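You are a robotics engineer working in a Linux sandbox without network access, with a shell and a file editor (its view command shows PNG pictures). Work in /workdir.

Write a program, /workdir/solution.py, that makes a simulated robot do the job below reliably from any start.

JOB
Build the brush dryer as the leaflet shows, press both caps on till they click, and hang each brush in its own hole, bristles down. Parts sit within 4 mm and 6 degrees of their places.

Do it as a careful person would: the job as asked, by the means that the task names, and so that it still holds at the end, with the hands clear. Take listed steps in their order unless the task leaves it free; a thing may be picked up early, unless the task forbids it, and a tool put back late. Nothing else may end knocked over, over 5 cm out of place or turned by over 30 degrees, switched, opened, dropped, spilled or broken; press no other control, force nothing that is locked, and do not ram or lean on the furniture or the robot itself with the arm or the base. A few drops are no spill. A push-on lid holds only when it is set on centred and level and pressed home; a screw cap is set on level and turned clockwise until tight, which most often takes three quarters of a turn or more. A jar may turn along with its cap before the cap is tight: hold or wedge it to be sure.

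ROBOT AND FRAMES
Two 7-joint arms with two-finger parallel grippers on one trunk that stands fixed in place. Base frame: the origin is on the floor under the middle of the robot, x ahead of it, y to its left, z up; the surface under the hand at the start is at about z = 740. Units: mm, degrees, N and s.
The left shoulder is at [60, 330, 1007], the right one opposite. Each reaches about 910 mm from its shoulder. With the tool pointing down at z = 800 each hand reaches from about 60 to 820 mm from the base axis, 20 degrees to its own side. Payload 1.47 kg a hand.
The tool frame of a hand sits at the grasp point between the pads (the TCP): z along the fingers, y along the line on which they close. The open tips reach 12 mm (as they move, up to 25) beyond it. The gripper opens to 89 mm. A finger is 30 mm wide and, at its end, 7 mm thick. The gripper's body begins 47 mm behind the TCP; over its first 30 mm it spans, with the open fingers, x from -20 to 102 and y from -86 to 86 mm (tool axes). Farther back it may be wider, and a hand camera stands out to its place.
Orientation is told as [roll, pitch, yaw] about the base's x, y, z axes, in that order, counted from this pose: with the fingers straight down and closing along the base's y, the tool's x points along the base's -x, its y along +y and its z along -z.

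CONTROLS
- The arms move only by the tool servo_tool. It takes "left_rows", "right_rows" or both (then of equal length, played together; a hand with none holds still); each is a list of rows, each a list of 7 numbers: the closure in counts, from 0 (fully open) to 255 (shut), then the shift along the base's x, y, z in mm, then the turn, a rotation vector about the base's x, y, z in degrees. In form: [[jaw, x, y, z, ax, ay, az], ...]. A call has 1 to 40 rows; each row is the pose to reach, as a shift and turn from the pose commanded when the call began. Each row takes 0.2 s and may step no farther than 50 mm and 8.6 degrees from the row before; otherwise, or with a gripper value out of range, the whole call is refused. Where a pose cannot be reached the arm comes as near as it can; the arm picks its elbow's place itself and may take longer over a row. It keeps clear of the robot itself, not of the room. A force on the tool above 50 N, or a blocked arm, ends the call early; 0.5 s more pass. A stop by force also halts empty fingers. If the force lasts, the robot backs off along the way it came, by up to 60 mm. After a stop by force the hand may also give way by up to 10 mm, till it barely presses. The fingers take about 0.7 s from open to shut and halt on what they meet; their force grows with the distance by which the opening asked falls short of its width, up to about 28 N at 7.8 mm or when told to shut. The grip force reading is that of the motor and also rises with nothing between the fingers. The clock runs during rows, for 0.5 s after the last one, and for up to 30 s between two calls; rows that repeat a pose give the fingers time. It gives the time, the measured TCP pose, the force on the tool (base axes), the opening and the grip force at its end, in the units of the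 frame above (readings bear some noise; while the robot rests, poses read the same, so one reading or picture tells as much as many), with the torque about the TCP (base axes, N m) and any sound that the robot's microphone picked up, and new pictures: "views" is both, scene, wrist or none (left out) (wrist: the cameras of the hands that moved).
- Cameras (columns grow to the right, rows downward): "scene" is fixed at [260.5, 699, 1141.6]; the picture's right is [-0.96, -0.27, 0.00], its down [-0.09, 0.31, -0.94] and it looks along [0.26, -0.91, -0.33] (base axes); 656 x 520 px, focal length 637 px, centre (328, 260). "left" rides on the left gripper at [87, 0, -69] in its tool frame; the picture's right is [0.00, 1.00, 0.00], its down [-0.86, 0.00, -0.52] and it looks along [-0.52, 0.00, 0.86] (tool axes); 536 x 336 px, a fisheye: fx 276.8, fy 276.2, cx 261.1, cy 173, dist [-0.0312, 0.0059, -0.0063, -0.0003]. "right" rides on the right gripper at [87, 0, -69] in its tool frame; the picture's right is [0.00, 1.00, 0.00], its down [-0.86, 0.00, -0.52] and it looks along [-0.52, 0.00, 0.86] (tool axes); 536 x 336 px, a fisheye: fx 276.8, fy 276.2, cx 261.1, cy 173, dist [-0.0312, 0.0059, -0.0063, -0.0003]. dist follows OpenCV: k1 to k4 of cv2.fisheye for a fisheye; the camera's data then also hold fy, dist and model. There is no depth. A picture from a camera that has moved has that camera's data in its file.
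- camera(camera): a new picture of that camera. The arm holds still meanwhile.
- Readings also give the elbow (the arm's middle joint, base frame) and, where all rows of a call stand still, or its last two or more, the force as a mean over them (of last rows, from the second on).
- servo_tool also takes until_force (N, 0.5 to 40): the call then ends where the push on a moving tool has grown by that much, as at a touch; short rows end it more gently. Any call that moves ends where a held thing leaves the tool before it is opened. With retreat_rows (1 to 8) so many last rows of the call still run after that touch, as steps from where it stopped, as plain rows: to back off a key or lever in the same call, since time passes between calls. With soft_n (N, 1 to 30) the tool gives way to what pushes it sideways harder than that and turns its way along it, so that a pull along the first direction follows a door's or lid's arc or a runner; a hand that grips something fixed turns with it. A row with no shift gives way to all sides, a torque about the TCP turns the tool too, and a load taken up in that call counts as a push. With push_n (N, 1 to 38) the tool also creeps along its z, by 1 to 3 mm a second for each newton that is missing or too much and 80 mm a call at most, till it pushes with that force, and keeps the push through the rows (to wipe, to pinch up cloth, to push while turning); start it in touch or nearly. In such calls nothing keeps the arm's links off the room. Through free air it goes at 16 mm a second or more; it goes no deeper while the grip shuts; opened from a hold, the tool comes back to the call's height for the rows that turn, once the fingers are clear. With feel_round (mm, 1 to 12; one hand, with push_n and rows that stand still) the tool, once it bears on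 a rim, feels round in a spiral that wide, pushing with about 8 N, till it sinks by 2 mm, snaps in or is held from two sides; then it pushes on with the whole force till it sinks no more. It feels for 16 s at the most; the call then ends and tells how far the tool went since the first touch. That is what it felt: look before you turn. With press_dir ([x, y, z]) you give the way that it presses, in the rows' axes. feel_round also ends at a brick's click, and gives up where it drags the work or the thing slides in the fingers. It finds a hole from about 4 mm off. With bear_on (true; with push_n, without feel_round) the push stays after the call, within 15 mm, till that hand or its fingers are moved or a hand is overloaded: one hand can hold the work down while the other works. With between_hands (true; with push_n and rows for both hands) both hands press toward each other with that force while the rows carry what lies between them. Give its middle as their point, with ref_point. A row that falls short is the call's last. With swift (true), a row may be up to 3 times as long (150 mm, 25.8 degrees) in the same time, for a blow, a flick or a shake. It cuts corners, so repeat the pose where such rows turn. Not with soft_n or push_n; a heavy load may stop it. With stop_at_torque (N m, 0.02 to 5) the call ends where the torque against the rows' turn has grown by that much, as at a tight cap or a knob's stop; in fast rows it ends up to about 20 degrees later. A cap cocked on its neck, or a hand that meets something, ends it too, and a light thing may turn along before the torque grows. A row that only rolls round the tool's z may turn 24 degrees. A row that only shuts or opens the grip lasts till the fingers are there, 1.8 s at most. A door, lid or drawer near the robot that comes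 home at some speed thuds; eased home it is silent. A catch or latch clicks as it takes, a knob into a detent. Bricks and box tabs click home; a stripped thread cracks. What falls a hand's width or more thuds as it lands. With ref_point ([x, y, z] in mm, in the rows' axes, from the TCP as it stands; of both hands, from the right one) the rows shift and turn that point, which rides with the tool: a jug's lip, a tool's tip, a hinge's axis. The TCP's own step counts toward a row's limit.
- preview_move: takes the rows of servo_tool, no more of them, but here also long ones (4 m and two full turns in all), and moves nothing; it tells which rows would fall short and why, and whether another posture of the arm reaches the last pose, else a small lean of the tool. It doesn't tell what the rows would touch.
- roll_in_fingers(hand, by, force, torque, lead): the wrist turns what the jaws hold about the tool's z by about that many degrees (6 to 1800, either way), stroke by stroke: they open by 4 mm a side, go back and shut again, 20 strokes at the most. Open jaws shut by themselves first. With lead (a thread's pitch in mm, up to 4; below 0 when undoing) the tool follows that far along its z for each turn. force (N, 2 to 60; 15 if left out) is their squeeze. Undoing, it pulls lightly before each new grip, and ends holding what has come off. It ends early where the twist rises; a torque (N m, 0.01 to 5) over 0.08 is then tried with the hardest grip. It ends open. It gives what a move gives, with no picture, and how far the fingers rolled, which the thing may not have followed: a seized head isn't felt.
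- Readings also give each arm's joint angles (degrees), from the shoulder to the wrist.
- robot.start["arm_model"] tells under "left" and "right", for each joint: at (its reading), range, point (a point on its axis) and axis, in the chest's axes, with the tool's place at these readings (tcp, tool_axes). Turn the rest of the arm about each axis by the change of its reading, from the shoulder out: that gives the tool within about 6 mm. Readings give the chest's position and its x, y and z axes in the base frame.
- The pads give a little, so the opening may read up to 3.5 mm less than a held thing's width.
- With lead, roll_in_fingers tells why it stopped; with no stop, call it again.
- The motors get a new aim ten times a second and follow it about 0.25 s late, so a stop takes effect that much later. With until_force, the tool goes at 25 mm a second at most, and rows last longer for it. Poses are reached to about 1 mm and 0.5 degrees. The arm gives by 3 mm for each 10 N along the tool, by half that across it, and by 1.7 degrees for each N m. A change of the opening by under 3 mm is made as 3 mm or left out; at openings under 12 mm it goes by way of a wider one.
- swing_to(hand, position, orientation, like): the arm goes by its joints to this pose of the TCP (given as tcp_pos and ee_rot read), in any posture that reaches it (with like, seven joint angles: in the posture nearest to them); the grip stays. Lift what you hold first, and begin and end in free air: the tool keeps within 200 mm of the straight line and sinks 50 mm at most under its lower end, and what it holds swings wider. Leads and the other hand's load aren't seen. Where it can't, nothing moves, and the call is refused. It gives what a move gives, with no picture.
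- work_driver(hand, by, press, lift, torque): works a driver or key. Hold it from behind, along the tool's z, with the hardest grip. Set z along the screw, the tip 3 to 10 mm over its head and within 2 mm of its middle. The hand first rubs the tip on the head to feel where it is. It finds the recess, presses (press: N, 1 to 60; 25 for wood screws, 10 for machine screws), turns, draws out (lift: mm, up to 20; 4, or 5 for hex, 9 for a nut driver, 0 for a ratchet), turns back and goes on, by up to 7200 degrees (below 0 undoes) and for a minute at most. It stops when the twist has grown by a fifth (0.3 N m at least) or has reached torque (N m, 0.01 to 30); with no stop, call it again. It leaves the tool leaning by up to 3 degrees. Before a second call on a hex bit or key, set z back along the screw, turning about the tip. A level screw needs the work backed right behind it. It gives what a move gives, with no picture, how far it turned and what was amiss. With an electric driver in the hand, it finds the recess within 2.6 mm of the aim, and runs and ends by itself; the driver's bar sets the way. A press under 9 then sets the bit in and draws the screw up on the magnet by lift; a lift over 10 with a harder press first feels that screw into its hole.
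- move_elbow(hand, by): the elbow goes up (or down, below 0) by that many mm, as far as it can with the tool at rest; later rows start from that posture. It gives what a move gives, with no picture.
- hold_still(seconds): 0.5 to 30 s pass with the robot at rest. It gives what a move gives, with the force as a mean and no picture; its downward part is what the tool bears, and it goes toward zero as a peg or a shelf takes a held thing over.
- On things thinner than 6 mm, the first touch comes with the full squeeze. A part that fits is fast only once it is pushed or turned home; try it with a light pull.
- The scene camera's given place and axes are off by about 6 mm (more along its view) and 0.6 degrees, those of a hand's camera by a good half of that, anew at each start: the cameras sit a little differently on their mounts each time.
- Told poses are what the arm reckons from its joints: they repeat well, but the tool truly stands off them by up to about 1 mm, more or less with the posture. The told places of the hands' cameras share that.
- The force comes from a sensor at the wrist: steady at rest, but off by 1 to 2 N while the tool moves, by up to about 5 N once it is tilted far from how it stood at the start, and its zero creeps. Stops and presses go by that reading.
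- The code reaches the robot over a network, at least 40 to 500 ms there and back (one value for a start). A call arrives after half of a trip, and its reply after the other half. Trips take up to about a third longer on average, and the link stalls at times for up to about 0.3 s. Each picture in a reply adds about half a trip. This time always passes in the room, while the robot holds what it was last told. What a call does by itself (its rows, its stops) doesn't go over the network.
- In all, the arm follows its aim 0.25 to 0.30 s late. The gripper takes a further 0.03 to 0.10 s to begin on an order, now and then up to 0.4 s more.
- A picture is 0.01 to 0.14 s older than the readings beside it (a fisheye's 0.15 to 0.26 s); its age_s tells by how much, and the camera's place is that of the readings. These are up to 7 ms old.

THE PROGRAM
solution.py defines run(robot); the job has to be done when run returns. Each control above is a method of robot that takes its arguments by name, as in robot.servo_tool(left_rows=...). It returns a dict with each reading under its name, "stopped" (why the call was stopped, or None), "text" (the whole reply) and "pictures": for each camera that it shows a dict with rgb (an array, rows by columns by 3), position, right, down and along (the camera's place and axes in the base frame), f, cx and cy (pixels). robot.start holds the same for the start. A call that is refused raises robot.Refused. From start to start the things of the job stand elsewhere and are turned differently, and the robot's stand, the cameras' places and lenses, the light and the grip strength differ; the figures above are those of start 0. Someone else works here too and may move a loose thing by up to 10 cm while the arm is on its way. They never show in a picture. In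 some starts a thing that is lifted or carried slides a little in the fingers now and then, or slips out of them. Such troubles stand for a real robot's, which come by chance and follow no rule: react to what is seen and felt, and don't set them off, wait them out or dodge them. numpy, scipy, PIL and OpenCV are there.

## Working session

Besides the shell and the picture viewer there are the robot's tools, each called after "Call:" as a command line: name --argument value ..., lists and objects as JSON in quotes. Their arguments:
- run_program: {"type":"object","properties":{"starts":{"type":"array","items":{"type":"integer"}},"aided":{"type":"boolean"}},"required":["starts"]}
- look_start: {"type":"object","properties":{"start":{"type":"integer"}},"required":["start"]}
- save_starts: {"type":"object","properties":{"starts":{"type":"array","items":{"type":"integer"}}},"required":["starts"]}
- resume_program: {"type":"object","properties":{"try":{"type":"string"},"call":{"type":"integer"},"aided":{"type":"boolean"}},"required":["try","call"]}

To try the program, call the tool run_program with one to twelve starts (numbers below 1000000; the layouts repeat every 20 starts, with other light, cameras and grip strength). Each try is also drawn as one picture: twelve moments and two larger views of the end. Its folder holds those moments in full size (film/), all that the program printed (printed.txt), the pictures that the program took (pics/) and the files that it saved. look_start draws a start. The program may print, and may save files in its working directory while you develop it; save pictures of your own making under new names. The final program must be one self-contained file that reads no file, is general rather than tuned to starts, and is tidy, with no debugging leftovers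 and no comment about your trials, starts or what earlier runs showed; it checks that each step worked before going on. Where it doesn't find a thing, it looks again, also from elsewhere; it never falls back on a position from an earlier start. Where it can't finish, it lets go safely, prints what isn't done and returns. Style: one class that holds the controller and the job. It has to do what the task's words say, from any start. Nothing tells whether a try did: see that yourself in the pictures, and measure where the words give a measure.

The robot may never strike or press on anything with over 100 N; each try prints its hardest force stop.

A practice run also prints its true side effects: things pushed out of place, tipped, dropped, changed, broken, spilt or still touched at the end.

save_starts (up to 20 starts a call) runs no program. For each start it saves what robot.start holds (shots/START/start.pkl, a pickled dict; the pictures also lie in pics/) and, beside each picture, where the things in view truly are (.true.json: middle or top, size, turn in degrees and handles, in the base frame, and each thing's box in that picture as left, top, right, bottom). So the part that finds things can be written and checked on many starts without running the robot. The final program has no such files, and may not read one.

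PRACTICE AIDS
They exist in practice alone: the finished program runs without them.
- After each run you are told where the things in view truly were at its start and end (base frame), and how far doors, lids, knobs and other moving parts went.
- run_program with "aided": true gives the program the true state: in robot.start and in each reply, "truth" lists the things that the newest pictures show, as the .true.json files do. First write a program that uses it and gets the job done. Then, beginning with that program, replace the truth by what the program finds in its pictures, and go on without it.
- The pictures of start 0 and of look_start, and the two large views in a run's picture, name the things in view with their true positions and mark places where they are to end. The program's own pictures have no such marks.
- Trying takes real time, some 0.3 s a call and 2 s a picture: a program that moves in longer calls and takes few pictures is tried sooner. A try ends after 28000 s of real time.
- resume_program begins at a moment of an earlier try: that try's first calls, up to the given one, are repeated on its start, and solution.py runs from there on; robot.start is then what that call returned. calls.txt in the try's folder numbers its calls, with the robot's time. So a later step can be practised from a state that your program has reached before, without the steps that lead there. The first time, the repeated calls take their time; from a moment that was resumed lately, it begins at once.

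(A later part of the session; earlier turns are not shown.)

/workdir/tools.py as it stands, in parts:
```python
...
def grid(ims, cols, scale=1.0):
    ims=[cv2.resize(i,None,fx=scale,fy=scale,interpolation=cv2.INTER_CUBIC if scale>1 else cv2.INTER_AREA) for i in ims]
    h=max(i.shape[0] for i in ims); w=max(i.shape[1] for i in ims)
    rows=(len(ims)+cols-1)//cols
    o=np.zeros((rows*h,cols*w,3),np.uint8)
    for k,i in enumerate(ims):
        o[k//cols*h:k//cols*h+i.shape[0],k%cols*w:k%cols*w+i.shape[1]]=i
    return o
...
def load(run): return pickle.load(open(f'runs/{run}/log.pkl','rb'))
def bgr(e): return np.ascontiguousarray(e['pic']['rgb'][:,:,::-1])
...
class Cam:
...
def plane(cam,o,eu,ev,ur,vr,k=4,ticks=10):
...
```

```bash
cd /workdir && ls && cat mk.sh && cat p_head.py && cat p_motion.py && cat d_base.py
```

```text
cal1.py
cal2.py
cal3.py
d_base.py
dry.py
dry.sh
e1.py
e2.py
e3.py
e4.py
e5.py
ex1.py
ex2.py
ex3.py
ex4.py
ex5.py
full.txt
k2.py
kin.py
mk.sh
p_head.py
p_motion.py
pics
pr.sh
runs
shots
solution.py
start0
t1.py
t2.py
t3.py
t4.py
t5.py
t6.py
tools.py
v
xbase.py
#!/bin/bash
cd /workdir; cat "$@" > solution.py && python3 -c "import solution"
"""Builds the brush dryer (posts, rail, caps) and hangs the six brushes in it.

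Lengths are in mm, angles in degrees. A pose is a pair (point, rotation matrix).
"""
from types import SimpleNamespace

import cv2
import numpy as np
from scipy.optimize import least_squares
from scipy.spatial.transform import Rotation

UP = np.array([0.0, 0.0, 1.0])
FINGERS_DOWN = np.diag([-1.0, 1.0, -1.0])
SIDE = {"left": 1, "right": -1}
FULL_GAP = 88.8


def vec(*values):
    return np.array(values, float)


def norm(v):
    return np.linalg.norm(v, axis=-1)


def unit(v):
    return v / (norm(v)[..., None] + 1e-12)


def turn(axis, degrees):
    """Rotation matrix about an axis given as a vector or as 'x', 'y' or 'z'."""
    axis = np.eye(3)["xyz".index(axis)] if isinstance(axis, str) else axis
    return cv2.Rodrigues(np.radians(degrees) * unit(axis))[0]


def turn_vector(rotation):
    return Rotation.from_matrix(rotation).as_rotvec(degrees=True)


def roll_pitch_yaw(axes):
    """The robot's three angles for these tool axes; also right where the tool is level."""
    rotation = axes @ FINGERS_DOWN
    roll = np.degrees(np.arctan2(rotation[2, 1], rotation[2, 2]))
    rest = rotation @ turn("x", -roll)
    return [float(roll), *np.degrees(np.arctan2([-rest[2, 0], -rest[0, 1]], [rest[2, 2], rest[1, 1]])).tolist()]


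def aim(heading, tilt=0.0):
    """Tool axes with the camera toward `heading`; tilt 0 points down, 90 is level, camera on top."""
    return turn("z", 180 + heading) @ turn("y", tilt) @ FINGERS_DOWN


def wrap(degrees, period=360.0):
    return (degrees + period / 2) % period - period / 2


class BrushDryer:
    """Controller and job."""

    class Trouble(Exception):
        """A step did not go as planned."""

    def __init__(self, robot):
        self.robot = robot
        self.reading = dict(robot.start)
        self.jaw = {hand: 0 for hand in SIDE}
        self.goal = {hand: self.pose(hand) for hand in SIDE}
        self.setup()

    # ------------------------------------------------------------------ kinematics

    def forward(self, hand, joints):
        """Tool pose, and each joint's point and axis, at these joint angles."""
        model = self.robot.start["arm_model"][hand]
        axes = unit(np.array(model["axis"], float))
        rotation, shift = np.eye(3), vec(*self.robot.start["chest position"])
        points, directions = [], []
        for point, axis, angle in zip(np.array(model["point"], float), axes, joints - np.array(model["at"])):
            points.append(rotation @ point + shift)
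            directions.append(rotation @ axis)
            step = turn(axis, angle)
            shift = shift + rotation @ (point - step @ point)
            rotation = rotation @ step
        return (rotation @ vec(*model["tcp"]) + shift, rotation @ np.array(model["tool_axes"]).T,
                np.array(points), np.array(directions))

    def posture(self, hand, point, axes):
        """Joint angles for a pose with the elbow up, or None if the arm cannot take it."""
        limits = np.array(self.robot.start["arm_model"][hand]["range"], float)
        low, high = limits[:, 0] + 4, limits[:, 1] - 4
        side = SIDE[hand]
        wrist = point - 247 * axes[:, 2]
        swing = np.degrees(np.arctan2(330 - side * wrist[1], wrist[0] - 60))
        heading = np.degrees(np.arctan2(axes[0, 1], -axes[1, 1]))
        level = axes[2, 2] > -0.4
        joints = vec(swing, 15, 0, 125, -120, 55, 130) if level else \
            vec(swing, 15, 0, 110, 0, 55, np.clip(wrap(heading + side * swing) * side, low[6], high[6]))
        for count in range(60):
            reached, reached_axes, points, directions = self.forward(hand, joints)
            error = np.r_[point - reached, 300 * np.radians(turn_vector(axes @ reached_axes.T))]
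            jacobian = np.vstack([np.cross(directions, reached - points).T, 300 * directions.T])
            inverse = jacobian.T @ np.linalg.inv(jacobian @ jacobian.T + 200 * np.eye(6))
            wish = np.maximum(low + 20 - joints, 0) - np.maximum(joints - high + 20, 0)
            wish[[0, 2]] += 0.25 * vec(swing - joints[0], -joints[2])
            change = np.degrees(inverse @ error) + (np.eye(7) - inverse @ jacobian) @ wish * 0.5 * (count < 45)
            joints = np.clip(joints + change * min(1.0, 12 / (np.abs(change).max() + 1e-9)), low, high)
        return joints if norm(error) < 1 and joints[3] > 25 else None

    # ------------------------------------------------------------------ motion

    def call(self, control, **arguments):
        try:
            reply = getattr(self.robot, control)(**arguments)
        except self.robot.Refused as refusal:
            raise self.Trouble(f"{control} was refused: {refusal}") from None
        self.reading.update(reply)
        return reply

    def pose(self, hand):
        angles = Rotation.from_euler("xyz", self.reading[hand + "_ee_rot"], degrees=True)
        return vec(*self.reading[hand + "_tcp_pos"]), angles.as_matrix() @ FINGERS_DOWN

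    def gap(self, hand):
        return self.reading[hand + "_finger_gap"]

    def play(self, hand, path, **options):
        """Follows a list of poses, one to a row. Tells whether a touch that was asked for ended it."""
        for first in range(0, len(path), 40):
            origin, axes = self.goal[hand]
            part = path[first:first + 40]
            rows = [[self.jaw[hand], *map(float, point - origin), *map(float, turn_vector(turned @ axes.T))]
                    for point, turned in part]
            stopped = self.call("servo_tool", **{hand + "_rows": rows}, **options)["stopped"]
            point, turned = self.pose(hand)
            end, end_axes = part[-1]
            if stopped and "as much as was asked" in stopped:
                way = unit(end - origin)
                self.goal[hand] = origin + way * ((point - origin) @ way), end_axes
                return True
            yields = "push_n" in options or "soft_n" in options
            short = "out of reach" in self.reading["text"] and norm(point - end) > 2.5
            astray = norm(point - end) > 30 or norm(turn_vector(turned @ end_axes.T)) > 3
            self.goal[hand] = (point, turned) if stopped or yields or short or astray else part[-1]
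            if stopped or not yields and (short or astray):
                raise self.Trouble(f"the {hand} hand did not arrive ({stopped or 'out of reach'})")
        return False

    def make_good(self, hand):
        """In free air: takes up what the hand stands off its goal, as it does after a hard push."""
        point, axes = self.goal[hand]
        if norm(self.pose(hand)[0] - point) > 1.8:
            self.goal[hand] = self.pose(hand)
            self.move(hand, point, axes)

    def move(self, hand, point=None, axes=None, step=40.0, gap=None, hold=0, **options):
        """Straight move, `step` mm to a row, then `hold` rows at rest."""
        origin, start = self.goal[hand]
        shift = np.zeros(3) if point is None else point - origin
        twist = np.zeros(3) if axes is None else turn_vector(axes @ start.T)
        if gap is not None:
            self.jaw[hand] = int(np.clip(255 * (1 - gap / FULL_GAP), 0, 255))
        count = int(np.ceil(max(norm(shift) / step, norm(twist) / 8, 1)))
        path = [(origin + shift * part, turn(twist, norm(twist) * part) @ start)
                for part in np.arange(1, count + 1) / count]
        return self.play(hand, path + path[-1:] * hold, **options)

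    def shift(self, hand, by, **options):
        return self.move(hand, self.goal[hand][0] + by, **options)

    def travel(self, hand, point, axes, gap=None):
        """Straight way through free air in short swings, which keep the elbow up and the wrist unwound."""
        target = self.posture(hand, point, axes)
        if target is None:
            raise self.Trouble(f"the {hand} hand cannot reach {point.round()}")
        if gap is not None and abs(gap - self.gap(hand)) > 3:
            self.move(hand, gap=gap)
        origin = self.goal[hand][0]
        joints = vec(*self.reading[hand + "_joint angles"])
        count = int(np.ceil(max(norm(point - origin) / 160, np.abs(target - joints)[:6].max() / 40)))
        for part in np.arange(1, count + 1) / count:
            like = joints + (target - joints) * part
            place = origin + (point - origin) * part
            turned = axes if part == 1 else self.forward(hand, like)[1]
            stopped = self.call("swing_to", hand=hand, position=place.tolist(), orientation=roll_pitch_yaw(turned),
                                like=like.tolist())["stopped"]
            if stopped or norm(self.pose(hand)[0] - place) > 5:
                self.goal[hand] = self.pose(hand)
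                raise self.Trouble(f"the {hand} hand did not arrive ({stopped or 'out of reach'})")
            self.goal[hand] = place, turned

    def park(self, hand, by_rows=True):
        self.travel(hand, vec(430, self.middle[1] + 330 * SIDE[hand], 1020), aim(0))
import pickle, traceback
np.set_printoptions(linewidth=200,suppress=True,precision=2)
class Dev(BrushDryer):
    def setup(s):
        s.log=[]; s.f=open('full.txt','w')
        if hasattr(BrushDryer,'setup'): super().setup()
    def dbg(s,*a): print(*a,file=s.f,flush=True)
    def say(s,*a): print(*a); s.dbg(*a)
    def call(s,c,**k):
        r=super().call(c,**k)
        ex=[l for l in r.get('text','').split('\n') if l and not l.startswith(('time','left_','right_','chest','left joints','right joints')) and 'as much as was asked' not in l]
        if ex and c!='camera': s.dbg('     >>',r.get('time'),' | '.join(ex)[:300])
        return r
    def show(s,h,tag='',out=None):
        l=s.reading; m,Rm=s.pose(h)
        (out or s.dbg)(tag,'t',l['time'],l[h+'_tcp_pos'],'err',(m-s.goal[h][0]).round(1),'F',l[h+'_contact_force'],'T',l[h+'_wrist_torque'],'gap',l[h+'_finger_gap'])
    def pic(s,h,tag=''):
        r=s.robot.camera(camera=h)
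        s.log.append(dict(tag=tag,cam=h,pic=r['pictures'][h],read={k:v for k,v in s.reading.items() if k not in('pictures','arm_model','truth')},truth=r.get('truth')))
        return r
    def near(s,r,name,p):
        c=[t for t in r.get('truth',[]) if name in t['name']]
        return min(c,key=lambda t:norm(vec(*t['centre'])-p)) if c else None
    def go(s):
        try: s.job()
        except Exception: s.say(traceback.format_exc()[-600:])
        finally: pickle.dump(s.log,open('log.pkl','wb'))
def run(robot): Exp(robot).go()
BR={'pink':('right',-207,769,87.5,5),'black':('left',251,768,52.5,10),'teal':('left',167,767,17.5,10),'red':('right',-249,766,-17.5,0),'purple':('left',209,765,-52.5,5),'yellow':('right',-165,764,-87.5,0)}
```

```bash
cd /workdir && cat e3.py && cat tools.py
```

```text
exec_marker=None
class Exp(Dev):
    def inhand(s,h,name,tag):
        r=s.pic(h,tag); m,Rm=s.pose(h); t=s.near(r,name,m)
        if t is None: s.say(tag,'not seen'); return None
        return (vec(*t['centre'])-m)@Rm,t
    def cmp(s,tag,a,b):
        if a is None or b is None: return vec(0,0,0)
        d=b[0]-a[0]
        if np.abs(d).max()>1.7: s.say('SLID',tag,d.round(0),'tilt',b[1]['tilt']); return d
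        return 0*d
    def peck(s,h,q,depth,tag,rim):
        for k,o in enumerate([(0,0),(1,0),(-1,0),(0,1),(0,-1),(1,1),(-1,-1),(1,-1),(-1,1)]):
            s.move(h,q+vec(*o,0)*1.2,step=5); s.shift(h,-UP*depth,step=2.5,until_force=8)
            if s.pose(h)[0][2]<rim: break
            s.shift(h,UP*(q[2]-s.goal[h][0][2]))
        s.show(h,tag+' in')
        if k: s.say(tag,'pecks',k)
    def guard(s,h,name,f,*a):
        s.t0=s.reading['time']
        try: f(h,*a)
        except s.Trouble as e:
            s.say('TROUBLE',name,round(s.reading['time']-s.t0,1),str(e)[30:110],'gap',s.gap(h),'at',(s.pose(h)[0]-[s.bx,s.by,0]).round())
            s.call('hold_still',seconds=2); r=s.pic('scene','dropped'); s.say([((vec(*t['centre'])-[s.bx,s.by,0]).round(),t['yaw'],t['tilt']) for t in r['truth'] if name in t['name']])
            s.move(h,gap=60); s.shift(h,UP*(1020-s.goal[h][0][2])); s.park(h)
            for dy in (0,200):
                s.travel(h,vec(s.bx-40,s.by+dy*SIDE[h],1000),aim(0,20),gap=88); s.pic(h,'dropped')
            s.park(h); return False
        return True
    def check(s,t,p,tag):
        if np.abs(vec(*t['centre'])[:2]-p[:2]).max()>2.5: s.say('MOVED',tag,(vec(*t['centre'])-p).round(),t['yaw'],t['tilt']); raise s.Trouble(' '*30+'moved')
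    def post(s,h,sg):
        bx,by,fx,D=s.bx,s.by,s.bx+55,aim(0)
        p=vec(bx-104,by+85*sg,822)
        s.travel(h,vec(fx,by+118*sg,920),D,gap=60); s.move(h,vec(fx,by+118*sg,860)); r=s.pic(h,'socket look'); s.shift(h,UP*40)
        s.check(s.near(r,'foot',p),vec(fx,by,761),'foot')
        s.move(h,p+UP*78); r=s.pic(h,'post look'); s.check(s.near(r,'square post',p),p,'post')
        s.move(h,p,step=20,gap=40); s.move(h,gap=0,hold=3); a=s.inhand(h,'square post','post gripped'); s.t0=s.reading['time']
        s.shift(h,UP*38,step=15)
        q=vec(fx,by+118*sg,860); s.move(h,q); d=s.cmp('post',a,s.inhand(h,'square post','post above'))
        s.peck(h,q-D@d,42,'post',840)
        s.move(h,gap=36,hold=2); s.shift(h,UP*80); s.pic(h,'post set'); s.park(h)
    def rail(s,h):
        bx,by,fx=s.bx,s.by,s.bx+55; R=aim(-90*SIDE[h]); p=vec(bx-38,by,778)
        s.travel(h,vec(bx-20,by,960),aim(0,25),gap=60); s.pic(h,'pins look')
        s.travel(h,p+UP*150,R); s.pic(h,'rail high'); s.move(h,p+UP*70); r=s.pic(h,'rail look'); s.check(s.near(r,'brush rail',p),p,'rail')
        s.move(h,p,step=20,gap=46); s.move(h,gap=0,hold=3); a=s.inhand(h,'brush rail','rail gripped'); s.t0=s.reading['time']
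        s.shift(h,UP*120,step=25); q=vec(fx,by,893); s.move(h,q); d=s.cmp('rail',a,s.inhand(h,'brush rail','rail above'))
        s.peck(h,q-R@d,45,'rail',866)
        s.move(h,gap=46,hold=2); s.shift(h,UP*80); s.pic(h,'rail set'); s.park(h)
    def cap(s,h,sg,c):
        D=aim(0); pin=vec(s.bx+55,s.by+118*sg,0)
        s.travel(h,pin+UP*930,D,gap=60); s.pic(h,'pin look')
        s.travel(h,vec(c[0],c[1],930),D); r=s.pic(h,'cap high')
        for k in range(3):
            s.move(h,vec(c[0],c[1],830)); r=s.pic(h,'cap look')
            t=s.near(r,'post cap',c); d=vec(*t['centre'])-c; c=vec(*t['centre'])
            if norm(d)<2: break
            s.say('MOVED cap',d,t['tilt']); s.shift(h,UP*50)
        if t['tilt']>45:
            s.say('lying',t['yaw'])
            for az in (90,-90):
                s.travel(h,vec(c[0],c[1],850),aim(az)); s.pic(h,'lying look')
            s.travel(h,vec(c[0],c[1],850),D); s.move(h,c+vec(6,0,20),gap=34); s.move(h,gap=0,hold=3); s.pic(h,'lying gripped'); s.move(h,gap=34,hold=2)
            s.move(h,vec(c[0],c[1],950)); s.park(h); return
        s.move(h,c+UP*20.5,step=20,gap=34); s.move(h,gap=0,hold=3); a=s.inhand(h,'post cap','cap gripped'); s.t0=s.reading['time']
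        if s.gap(h)<15: raise s.Trouble(' '*30+'missed cap')
        s.move(h,vec(c[0],c[1],815),step=25); s.move(h,pin+vec(-70,0,815)); s.move(h,pin+vec(-70,0,902)); q=pin+UP*902; s.move(h,q); d=s.cmp('cap',a,s.inhand(h,'post cap','cap above'))
        s.peck(h,q-D@d,30,'cap',887+d[2])
        s.move(h,gap=30,hold=2); s.shift(h,UP*25); s.pic(h,'cap rests'); s.move(h,gap=0,hold=2)
        s.shift(h,-UP*25,step=2,until_force=4); s.show(h,'on cap')
        for f in (15,23,31,38):
            s.move(h,hold=7,push_n=f); s.show(h,'pushed')
            if 'snap' in s.reading['text']: s.dbg('snap at',f); break
        else: s.say('no snap')
        s.move(h,pin+UP*960,D); s.make_good(h); s.move(h,pin+UP*930,gap=60); s.pic(h,'cap set'); s.park(h)
    def brush(s,h,n):
        bx,by,fx,D=s.bx,s.by,s.bx+55,aim(0); h,y,z,hy,az=BR[n]; sg=SIDE[h]
        roll={'teal':-15,'yellow':15}.get(n,0); R=turn('x',roll)@aim(0,-1.5); g=vec(bx+11,by+y,z); p=g-16*R[:,2]
        s.travel(h,p-R[:,2]*200,R,gap=50); s.move(h,p-R[:,2]*100); r=s.pic(h,n+' look'); t=s.near(r,n,g)
        s.check(t,vec(bx+CX[n],by+y,z),n)
        s.move(h,p,step=20,gap=34); s.move(h,gap=0,hold=3); a=s.inhand(h,n,n+' gripped'); s.t0=s.reading['time']
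        s.shift(h,-R[:,2]*40,step=15); s.move(h,vec(bx-35,by+sg*250,900),D); s.robot.tag=n+' carry'
        R=aim(az,88.5); hole=vec(fx,by+hy,852)
        s.travel(h,hole+vec(-80,0,130),R); s.cmp(n+' standoff',a,s.inhand(h,n,n+' standoff'))
        q=hole+UP*130-16*R[:,2]; s.move(h,q); d=s.cmp(n,a,s.inhand(h,n,n+' above'))
        q=q-R@d
        for k in range(3):
            s.move(h,q); s.shift(h,-UP*95,step=3,until_force=3); s.show(h,n+' ins')
            if s.pose(h)[0][2]>905+abs(d[0]): s.say(n,'high',s.pose(h)[0]); s.cmp(n+' jam',a,s.inhand(h,n,n+' jam'))
            s.shift(h,UP*1.2,hold=1); s.pic(h,n+' seated')
            s.move(h,gap=s.gap(h)+7,hold=2); s.pic(h,n+' open')
            if n!='yellow' or not s.rattle(h): break
            s.move(h,gap=0,hold=3); s.shift(h,UP*80,step=10); s.say('RATTLE; lifted out ->',s.rattle(h),s.rattle(h))
        s.shift(h,-R[:,2]*40,step=10); s.pic(h,n+' set')
        s.shift(h,vec(-10,0,110)); s.robot.tag=n+' back'; s.park(h)
    def rattle(s,h):
        o=[]
        for k in range(2):
            s.call('hold_still',seconds=.6); r=s.pic(h,'watch'); o.append([(t['yaw'],t['tilt']) for t in r['truth'] if t['name'][:4] in('purp','red ','teal','yell') and t['centre'][2]>850])
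        return o[0]!=o[1]
    def job(s):
        T=s.robot.start['truth']; bx,by,_=[t for t in T if 'board' in t['name']][0]['centre']; bx+=.4; s.bx,s.by=bx,by; D=aim(0); s.middle=vec(bx,by)
        for c in ('left','right','scene'): s.log.append(dict(tag='start',cam=c,pic=s.robot.start['pictures'][c],read={},truth=T))
        for h in SIDE: s.park(h,False)
        for h,sg in SIDE.items():
            for dx,dy,z,az,tilt in ((-20,250,980,0,20),(-40,70,990,-90*sg,0),(-40,70,930,0,0),(-40,70,990,90*sg,0),(-40,0,980,0,25)):
                s.travel(h,vec(bx+dx,by+dy*sg,z),aim(az,tilt)); T=T+s.pic(h,'survey')['truth']
            s.park(h)
        caps=[]
        for t in T[::-1]:
            if 'cap' in t['name'] and all(norm(vec(*t['centre'])-c)>10 for c in caps): caps.append(vec(*t['centre']))
        caps=sorted(caps[:2],key=lambda c:-c[1])
        for h,sg in SIDE.items():
            if not s.guard(h,'square post',s.post,sg): return
        if not s.guard('left' if by>0 else 'right','brush rail',s.rail): return
        for (h,sg),c in zip(SIDE.items(),caps): s.guard(h,'post cap',s.cap,sg,c)
        for n in BR: s.guard(BR[n][0],n,s.brush,n)
        s.travel('left',vec(bx-90,by+60,1000),aim(0,45))
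        if s.rattle('left'): s.say('RATTLE at end')
        s.park('left')
DELTA=20
CX=dict(pink=-18,black=-15,teal=-16,red=-13,purple=-14,yellow=-10)
import cv2, numpy as np, pickle, json
def grid(ims, cols, scale=1.0):
    ims=[cv2.resize(i,None,fx=scale,fy=scale,interpolation=cv2.INTER_CUBIC if scale>1 else cv2.INTER_AREA) for i in ims]
    h=max(i.shape[0] for i in ims); w=max(i.shape[1] for i in ims)
    rows=(len(ims)+cols-1)//cols
    o=np.zeros((rows*h,cols*w,3),np.uint8)
    for k,i in enumerate(ims):
        o[k//cols*h:k//cols*h+i.shape[0],k%cols*w:k%cols*w+i.shape[1]]=i
    return o
def truth(s):
    d={}
    for c in ('left','right','scene'):
        for t in json.load(open(f'shots/{s}/pics/000_{c}.true.json'))['things']:
            d[(t['name'],tuple(t['centre']))]=t
    return list(d.values())
def load(run): return pickle.load(open(f'runs/{run}/log.pkl','rb'))
def bgr(e): return np.ascontiguousarray(e['pic']['rgb'][:,:,::-1])
from scipy.spatial.transform import Rotation as Rot
class Cam:
    def __init__(s,pic,corr=None):
        s.pic=pic; s.c=np.array(pic['position'],float)
        M=np.array([pic['right'],pic['down'],pic['along']],float).T
        u,_,vt=np.linalg.svd(M); s.R=u@vt
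        if corr is not None:
            s.c=s.c+s.R@corr[:3]; s.R=s.R@Rot.from_rotvec(corr[3:],degrees=True).as_matrix()
        s.fish='dist' in pic
    def proj(s,P):
        q=(np.asarray(P,float)-s.c)@s.R; p=s.pic
        if not s.fish: return np.stack([p['cx']+p['f']*q[...,0]/q[...,2],p['cy']+p['f']*q[...,1]/q[...,2]],-1)
        r=np.hypot(q[...,0],q[...,1])+1e-9; t=np.arctan2(r,q[...,2]); k=p['dist']; t2=t*t
        d=t*(1+t2*(k[0]+t2*(k[1]+t2*(k[2]+t2*k[3]))))/r
        return np.stack([p['cx']+p['f']*d*q[...,0],p['cy']+p['fy']*d*q[...,1]],-1)
    def ray(s,uv):
        uv=np.asarray(uv,float); p=s.pic
        a=(uv[...,0]-p['cx'])/p['f']; b=(uv[...,1]-p['cy'])/p.get('fy',p['f'])
        if not s.fish: v=np.stack([a,b,np.ones_like(a)],-1); v/=np.linalg.norm(v,axis=-1,keepdims=True); return v@s.R.T
        d=np.hypot(a,b)+1e-12; t=d.copy(); k=p['dist']
        for _ in range(12):
            t2=t*t; t=d/(1+t2*(k[0]+t2*(k[1]+t2*(k[2]+t2*k[3]))))
        return np.stack([np.sin(t)*a/d,np.sin(t)*b/d,np.cos(t)],-1)@s.R.T
    def hit(s,uv,z):
        v=s.ray(uv); return s.c+v*((z-s.c[2])/v[...,2])[...,None]
def plane(cam,o,eu,ev,ur,vr,k=4,ticks=10):
    u=np.arange(ur[0],ur[1],1/k); v=np.arange(vr[0],vr[1],1/k)
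    P=np.array(o,float)+u[None,:,None]*np.array(eu,float)+v[:,None,None]*np.array(ev,float)
    m=cam.proj(P).astype(np.float32)
    im=cv2.remap(np.ascontiguousarray(cam.pic['rgb'][:,:,::-1]),m[...,0],m[...,1],cv2.INTER_CUBIC)
    if ticks:
        o2=im.copy()
        for a in np.arange(np.ceil(ur[0]/ticks)*ticks,ur[1],ticks):
            x=int(round((a-ur[0])*k)); cv2.line(o2,(x,0),(x,im.shape[0]),(0,255,255),1); cv2.putText(im,str(int(a)),(x+1,10),0,.35,(0,0,255),1)
        for a in np.arange(np.ceil(vr[0]/ticks)*ticks,vr[1],ticks):
            y=int(round((a-vr[0])*k)); cv2.line(o2,(0,y),(im.shape[1],y),(0,255,255),1); cv2.putText(im,str(int(a)),(1,y-1),0,.35,(0,0,255),1)
        im=cv2.addWeighted(im,.75,o2,.25,0)
    return im
```

```bash
cd /workdir && cat cal3.py && cat t4.py && cat e5.py && cat dry.py && cat dry.sh && ls runs | tail -30 && ls v
```

```text
from cal1 import *
def red(e,g): return cv2.GaussianBlur((e['pic']['rgb'][:,:,0].astype(np.float32)/255)**g,(0,0),.7)
def calib(E,b0,model,g,bias):
    x=np.r_[b0,0,np.zeros(7)]; imgs=[red(e,g) for e in E]
    def world(x,M): R=rz(x[2]); return M[:,:3]@R.T+[x[0],x[1],0],M[:,3:6]@R.T
    for reach,M in ((12,model[model[:,6]==0]),(4,model[model[:,6]==0]),(2,model),(2,model)):
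        obs=[]
        for e,im in zip(E,imgs):
            c=Cam(e['pic'],x[3:9]); u,n,ok,b=measure(c,im,*world(x,M),reach); obs.append((u[ok],n[ok],M[ok]))
        def res(x): return np.concatenate([((u-Cam(e['pic'],x[3:9]).proj(world(x,M)[0]))*n).sum(1)-x[9]*bias*(reach<3) for e,(u,n,M) in zip(E,obs)])
        r=least_squares(res,x,loss='cauchy',f_scale=reach/6); x=r.x
    k=np.concatenate([M[:,6] for u,n,M in obs])
    return x,np.median(np.abs(r.fun)),[np.median(r.fun[k==i]).round(2) for i in range(4)]
if __name__=='__main__':
  np.set_printoptions(linewidth=200,suppress=True)
  M=np.vstack([np.c_[m,np.full(len(m),i)] for i,m in enumerate((BOARD,RAIL,np.vstack(HOLES),np.vstack(SOCK)))])
  for s in (3,6,8,11,12,14,16,22):
    L=load(f'012_start{s}'); E=[e for e in L if e['cam']=='right' and e['tag'] in('survey','wide')]
    b=[t for t in E[1]['truth'] if 'rail' in t['name']][0]['centre']; b=V(b[0]+38,b[1])
    for g,bias in ((1,0),(1,1),(2.2,0),(2.2,1)):
        x,med,per=calib(E,b,M,g,bias); x[:2]-=b
        print(s,g,bias,x.round(2),round(med,2),*per)
from cal3 import *
import glob
np.set_printoptions(linewidth=200,suppress=True,precision=2)
M=np.vstack([np.c_[m,np.full(len(m),i)] for i,m in enumerate((BOARD,RAIL,np.vstack(HOLES),np.vstack(SOCK)))])
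PT=dict(board=[(110,y,748) for y in range(-250,251,50)],table=[(x,y,740) for x in(0,60,120) for y in(-330,330)],tray=[(55,y,752) for y in(-60,0,60)],white=[(55+x,y,774) for x in(-12,12) for y in(-118,118)],wood=[(-38,y,772) for y in(-105,-70,-35,0,35)])
for n,(y,z,r) in dict(pink=(-207,769,11),black=(251,768,10),teal=(167,767,9),red=(-249,766,8),purple=(209,765,7),yellow=(-165,764,6)).items(): PT[n]=[(x,y,z) for x in range(-10,50,8)]
out={}; C={}
for r in sorted(glob.glob('runs/021_*')):
    L=load(r[5:]); b=[t for t in L[0]['truth'] if 'rail' in t['name']][0]['centre']; b=V(b[0]+38,b[1])
    for h in('left','right'):
        E=[e for e in L if e['cam']==h and e['tag']=='survey']
        x,med,per=calib(E,b,M,2.2,0); C[r[5:],h]=x.copy(); x2=x.copy(); x2[:2]-=b; print(r[9:],h,x2[:9],round(med,2))
        for e in (E[0],E[4]):
            c=Cam(e['pic'],x[3:9]); im=cv2.GaussianBlur(e['pic']['rgb'].astype(np.float32),(0,0),1)
            for n,P in PT.items():
                u=c.proj(np.array(P,float)+[x[0],x[1],0]).round().astype(int); ok=(u[:,0]>30)&(u[:,0]<506)&(u[:,1]>0)&(u[:,1]<235)
                out.setdefault(n,[]).append(np.median(im[u[ok,1],u[ok,0]],0) if ok.sum()>1 else np.full(3,np.nan))
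pickle.dump(C,open('v/cal.pkl','wb'))
B=np.log(np.array(out['board'])+8)
for n,v in out.items():
    l=np.log(np.array(v)+8); d=l-B; f=lambda l:np.c_[l[:,0]-l[:,1],l[:,2]-l[:,1],l.mean(1)]
    print(n.ljust(7),np.nanmedian(v,0),'abs',np.nanmean(f(l),0),np.nanstd(f(l),0),'rel',np.nanmean(f(d),0),np.nanstd(f(d),0))
class Exp(Dev):
    def job(s):
        s.middle=vec(518,-55)
        for h in SIDE: s.park(h)
        s.travel('left',vec(400,120,1040),aim(-90,75),gap=88)
        for az in (0,90):
            s.travel('right',vec(420,-220,900),aim(az),gap=34)
            for g in (34,88):
                s.move('right',gap=g,hold=3); s.pic('left','hand')
import pickle,sys,os,numpy as np
from tools import truth
src=open('solution.py').read(); exec(src)
class Fake:
    class Refused(Exception): pass
    def __init__(f,st):
        f.start=pickle.load(open(f'shots/{st}/start.pkl','rb')); f.T=truth(st); f.start['truth']=f.T
        f.k=BrushDryer.__new__(BrushDryer); f.k.robot=f
        f.q={h:vec(*f.start[h+'_joint angles']) for h in SIDE}; f.tr=[]; f.tag='start'; f.bad=[]
    def rep(f):
        r=dict(stopped=None,text='snap',time=0,truth=f.T,pictures={c:None for c in('left','right','scene')})
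        for h in SIDE:
            p,A,P,D=f.k.forward(h,f.q[h]); r[h+'_tcp_pos']=p.tolist(); r[h+'_ee_rot']=roll_pitch_yaw(A); r[h+'_joint angles']=f.q[h].tolist(); r[h+'_finger_gap']=18
        return r
    def note(f,h,dq):
        p,A,P,D=f.k.forward(h,f.q[h]); f.tr.append((h,f.tag,f.q[h].copy(),P[3],p,A,dq))
    def servo_tool(f,left_rows=None,right_rows=None,**k):
        h='left' if left_rows else 'right'; p0,A0,_,_=f.k.forward(h,f.q[h]); lim=np.array(f.start['arm_model'][h]['range'])
        for row in left_rows or right_rows:
            p=p0+row[1:4]; w=vec(*row[4:]); A=turn(w,norm(w))@A0; q=f.q[h]; q0=q.copy()
            for _ in range(8):
                r,ra,P,D=f.k.forward(h,q); e=np.r_[p-r,300*np.radians(turn_vector(A@ra.T))]
                if norm(e)<.02: break
                J=np.vstack([np.cross(D,r-P).T,300*D.T]); d=np.degrees(J.T@np.linalg.solve(J@J.T+10*np.eye(6),e)); q=np.clip(q+d*min(1,8/np.abs(d).max()),lim[:,0],lim[:,1])
            f.q[h]=q; f.note(h,np.abs(q-q0).max())
        return f.rep()
    def swing_to(f,hand,position,orientation,like):
        h=hand; q=vec(*like); p=vec(*position); A=Rotation.from_euler('xyz',orientation,degrees=True).as_matrix()@FINGERS_DOWN; lim=np.array(f.start['arm_model'][h]['range'])
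        for _ in range(20):
            r,ra,P,D=f.k.forward(h,q); e=np.r_[p-r,300*np.radians(turn_vector(A@ra.T))]
            if norm(e)<.02: break
            J=np.vstack([np.cross(D,r-P).T,300*D.T]); d=np.degrees(J.T@np.linalg.solve(J@J.T+10*np.eye(6),e)); q=np.clip(q+d*min(1,8/np.abs(d).max()),lim[:,0],lim[:,1])
        q0=f.q[h]
        for t in np.linspace(0,1,6)[1:]: f.q[h]=q0+(q-q0)*t; f.note(h,0)
        return f.rep()
    def camera(f,camera): return f.rep()
    def hold_still(f,seconds): return f.rep()
class Dry(Exp):
    def say(s,*a):
        if 'TROUBLE' in str(a[0]) or 'Traceback' in str(a[0]): print('   ',s.robot.tag,*a)
    def pic(s,h,tag=''): s.robot.tag=tag; return s.robot.rep()
    def cmp(s,*a): return vec(0,0,0)
    def check(s,*a): pass
    def go(s): s.job()
if __name__=='__main__':
  os.makedirs('/tmp/dry',exist_ok=True)
  for st in map(int,sys.argv[1:]):
    f=Fake(st); e=Dry(f); e.go(); tr=f.tr
    R=[t for t in tr if t[0]=='right']; a=min(R,key=lambda t:t[3][1]); b=min(tr,key=lambda t:t[3][0]); c=max(tr,key=lambda t:t[6])
    lim=np.array(f.start['arm_model']['left']['range']); mg=lambda t:np.minimum(t[2]-lim[:,0],lim[:,1]-t[2]); d=min(tr,key=lambda t:mg(t).min())
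    print(st,e.middle,f'elbow y {a[3][1]-e.by:.0f} ({a[1]}) x {b[3][0]:.0f} ({b[1]}) dq {c[6]:.0f} ({c[1]}) margin {mg(d).min():.0f} j{mg(d).argmin()+1} ({d[1]})')
    HP=np.array([(x,y,z) for x in(-15,15) for y in(-25,25) for z in(25,0,-25)]+[(x,y,z) for x in(-38,0,38) for y in (-70,-35,0,35,70) for z in(-47,-77,-110)]+[(x,y,z) for x in(60,105) for y in(-20,20) for z in(-50,-90)]+[(x,y,z) for x in(-65,45) for y in(-45,0,45) for z in(-150,-200,-250)],float)
    BP=np.array([(x,0,16) for x in np.linspace(-112,55,8)])
    def clear(t):
        W=t[4]+(np.vstack([HP,BP]) if 'carry' in t[1] else HP)@t[5].T-[*e.middle,0]
        box=lambda lo,hi: norm(np.maximum(np.maximum(vec(*lo)-W,W-vec(*hi)),0)).min()
        return min(box((40,-132,0),(70,132,870)),box((43,-20,0),(67,100,952)),box((-140,-280,0),(140,280,785)))
    g=min([t for t in tr if 'carry' in t[1]],key=clear); k=min([t for t in tr if 'back' in t[1]],key=clear); print(f'     clear {clear(g):.0f} ({g[1]}) {clear(k):.0f} ({k[1]})')
    pickle.dump((e.middle,tr),open(f'/tmp/dry/{st}.pkl','wb'))
python dry.py 0 1 2 3 5 6 > /tmp/a.txt & python dry.py 7 8 13 15 17 18 >/tmp/b.txt; wait; cat /tmp/a.txt /tmp/b.txt
012_start16
012_start18
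012_start22
012_start3
012_start4
012_start6
012_start8
013_start0
014_start0
015_start25
015_start7
016_start7
017_start25
017_start27
018_start27
019_start25
020_start25
021_start20
021_start21
021_start23
021_start24
021_start26
021_start27
021_start28
021_start29
021_start30
021_start33
021_start37
021_start38
022_start20
a.png
b.png
cal.pkl
```

```bash
cd /workdir && cat > t7.py <<'E'
from tools import *
L=load('022_start20')
print([(e['tag'],e['cam']) for e in L])
cal=pickle.load(open('v/cal.pkl','rb'))
c=cal[('021_start20','left')]
print(c)
ims=[]
for e in L:
    if e['tag']=='hand':
        print(e['read']['right_tcp_pos'],e['read']['right_ee_rot'],e['read']['right_finger_gap'],np.round(e['pic']['position']),np.round(e['pic']['along'],2))
        ims.append(bgr(e))
cv2.imwrite('v/a.png',grid(ims,2,1.5))
E
python3 t7.py
```

```text
[('hand', 'left'), ('hand', 'left'), ('hand', 'left'), ('hand', 'left')]
[ 5.18726933e+02 -5.51572612e+01 -2.05003790e-01  1.64171612e+00
 -4.25092884e-01 -2.98503012e+00  4.09151699e-02 -1.17274753e-01
 -1.83830175e-01  0.00000000e+00]
[420.0, -220.1, 899.8] [0.0, 0.1, -179.8] 34.0 [ 400.  164. 1139.] [ 0.   -0.69 -0.72]
[420.0, -220.1, 899.8] [0.0, 0.1, -179.8] 87.6 [ 400.  164. 1139.] [ 0.   -0.69 -0.72]
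[420.1, -219.9, 899.8] [0.2, 0.0, -90.2] 33.6 [ 400.  164. 1139.] [ 0.   -0.69 -0.72]
[420.1, -219.9, 899.8] [0.2, 0.0, -90.2] 88.3 [ 400.  164. 1139.] [ 0.   -0.69 -0.72]
```

```bash
cd /workdir && cat > t7.py <<'E'
from tools import *
L=load('022_start20')
cal=pickle.load(open('v/cal.pkl','rb'))
c=cal[('021_start20','left')][3:9]
ims=[]
for e in L:
    cam=Cam(e['pic'],c)
    ims.append(plane(cam,(420,-220,900),(1,0,0),(0,0,-1),(-130,130),(-280,40),k=2.2,ticks=20))
cv2.imwrite('v/a.png',grid(ims,2,1))
cv2.imwrite('v/b.png',grid([bgr(e) for e in L],2,1.3))
E
python3 t7.py
```

```text
(no output)
```

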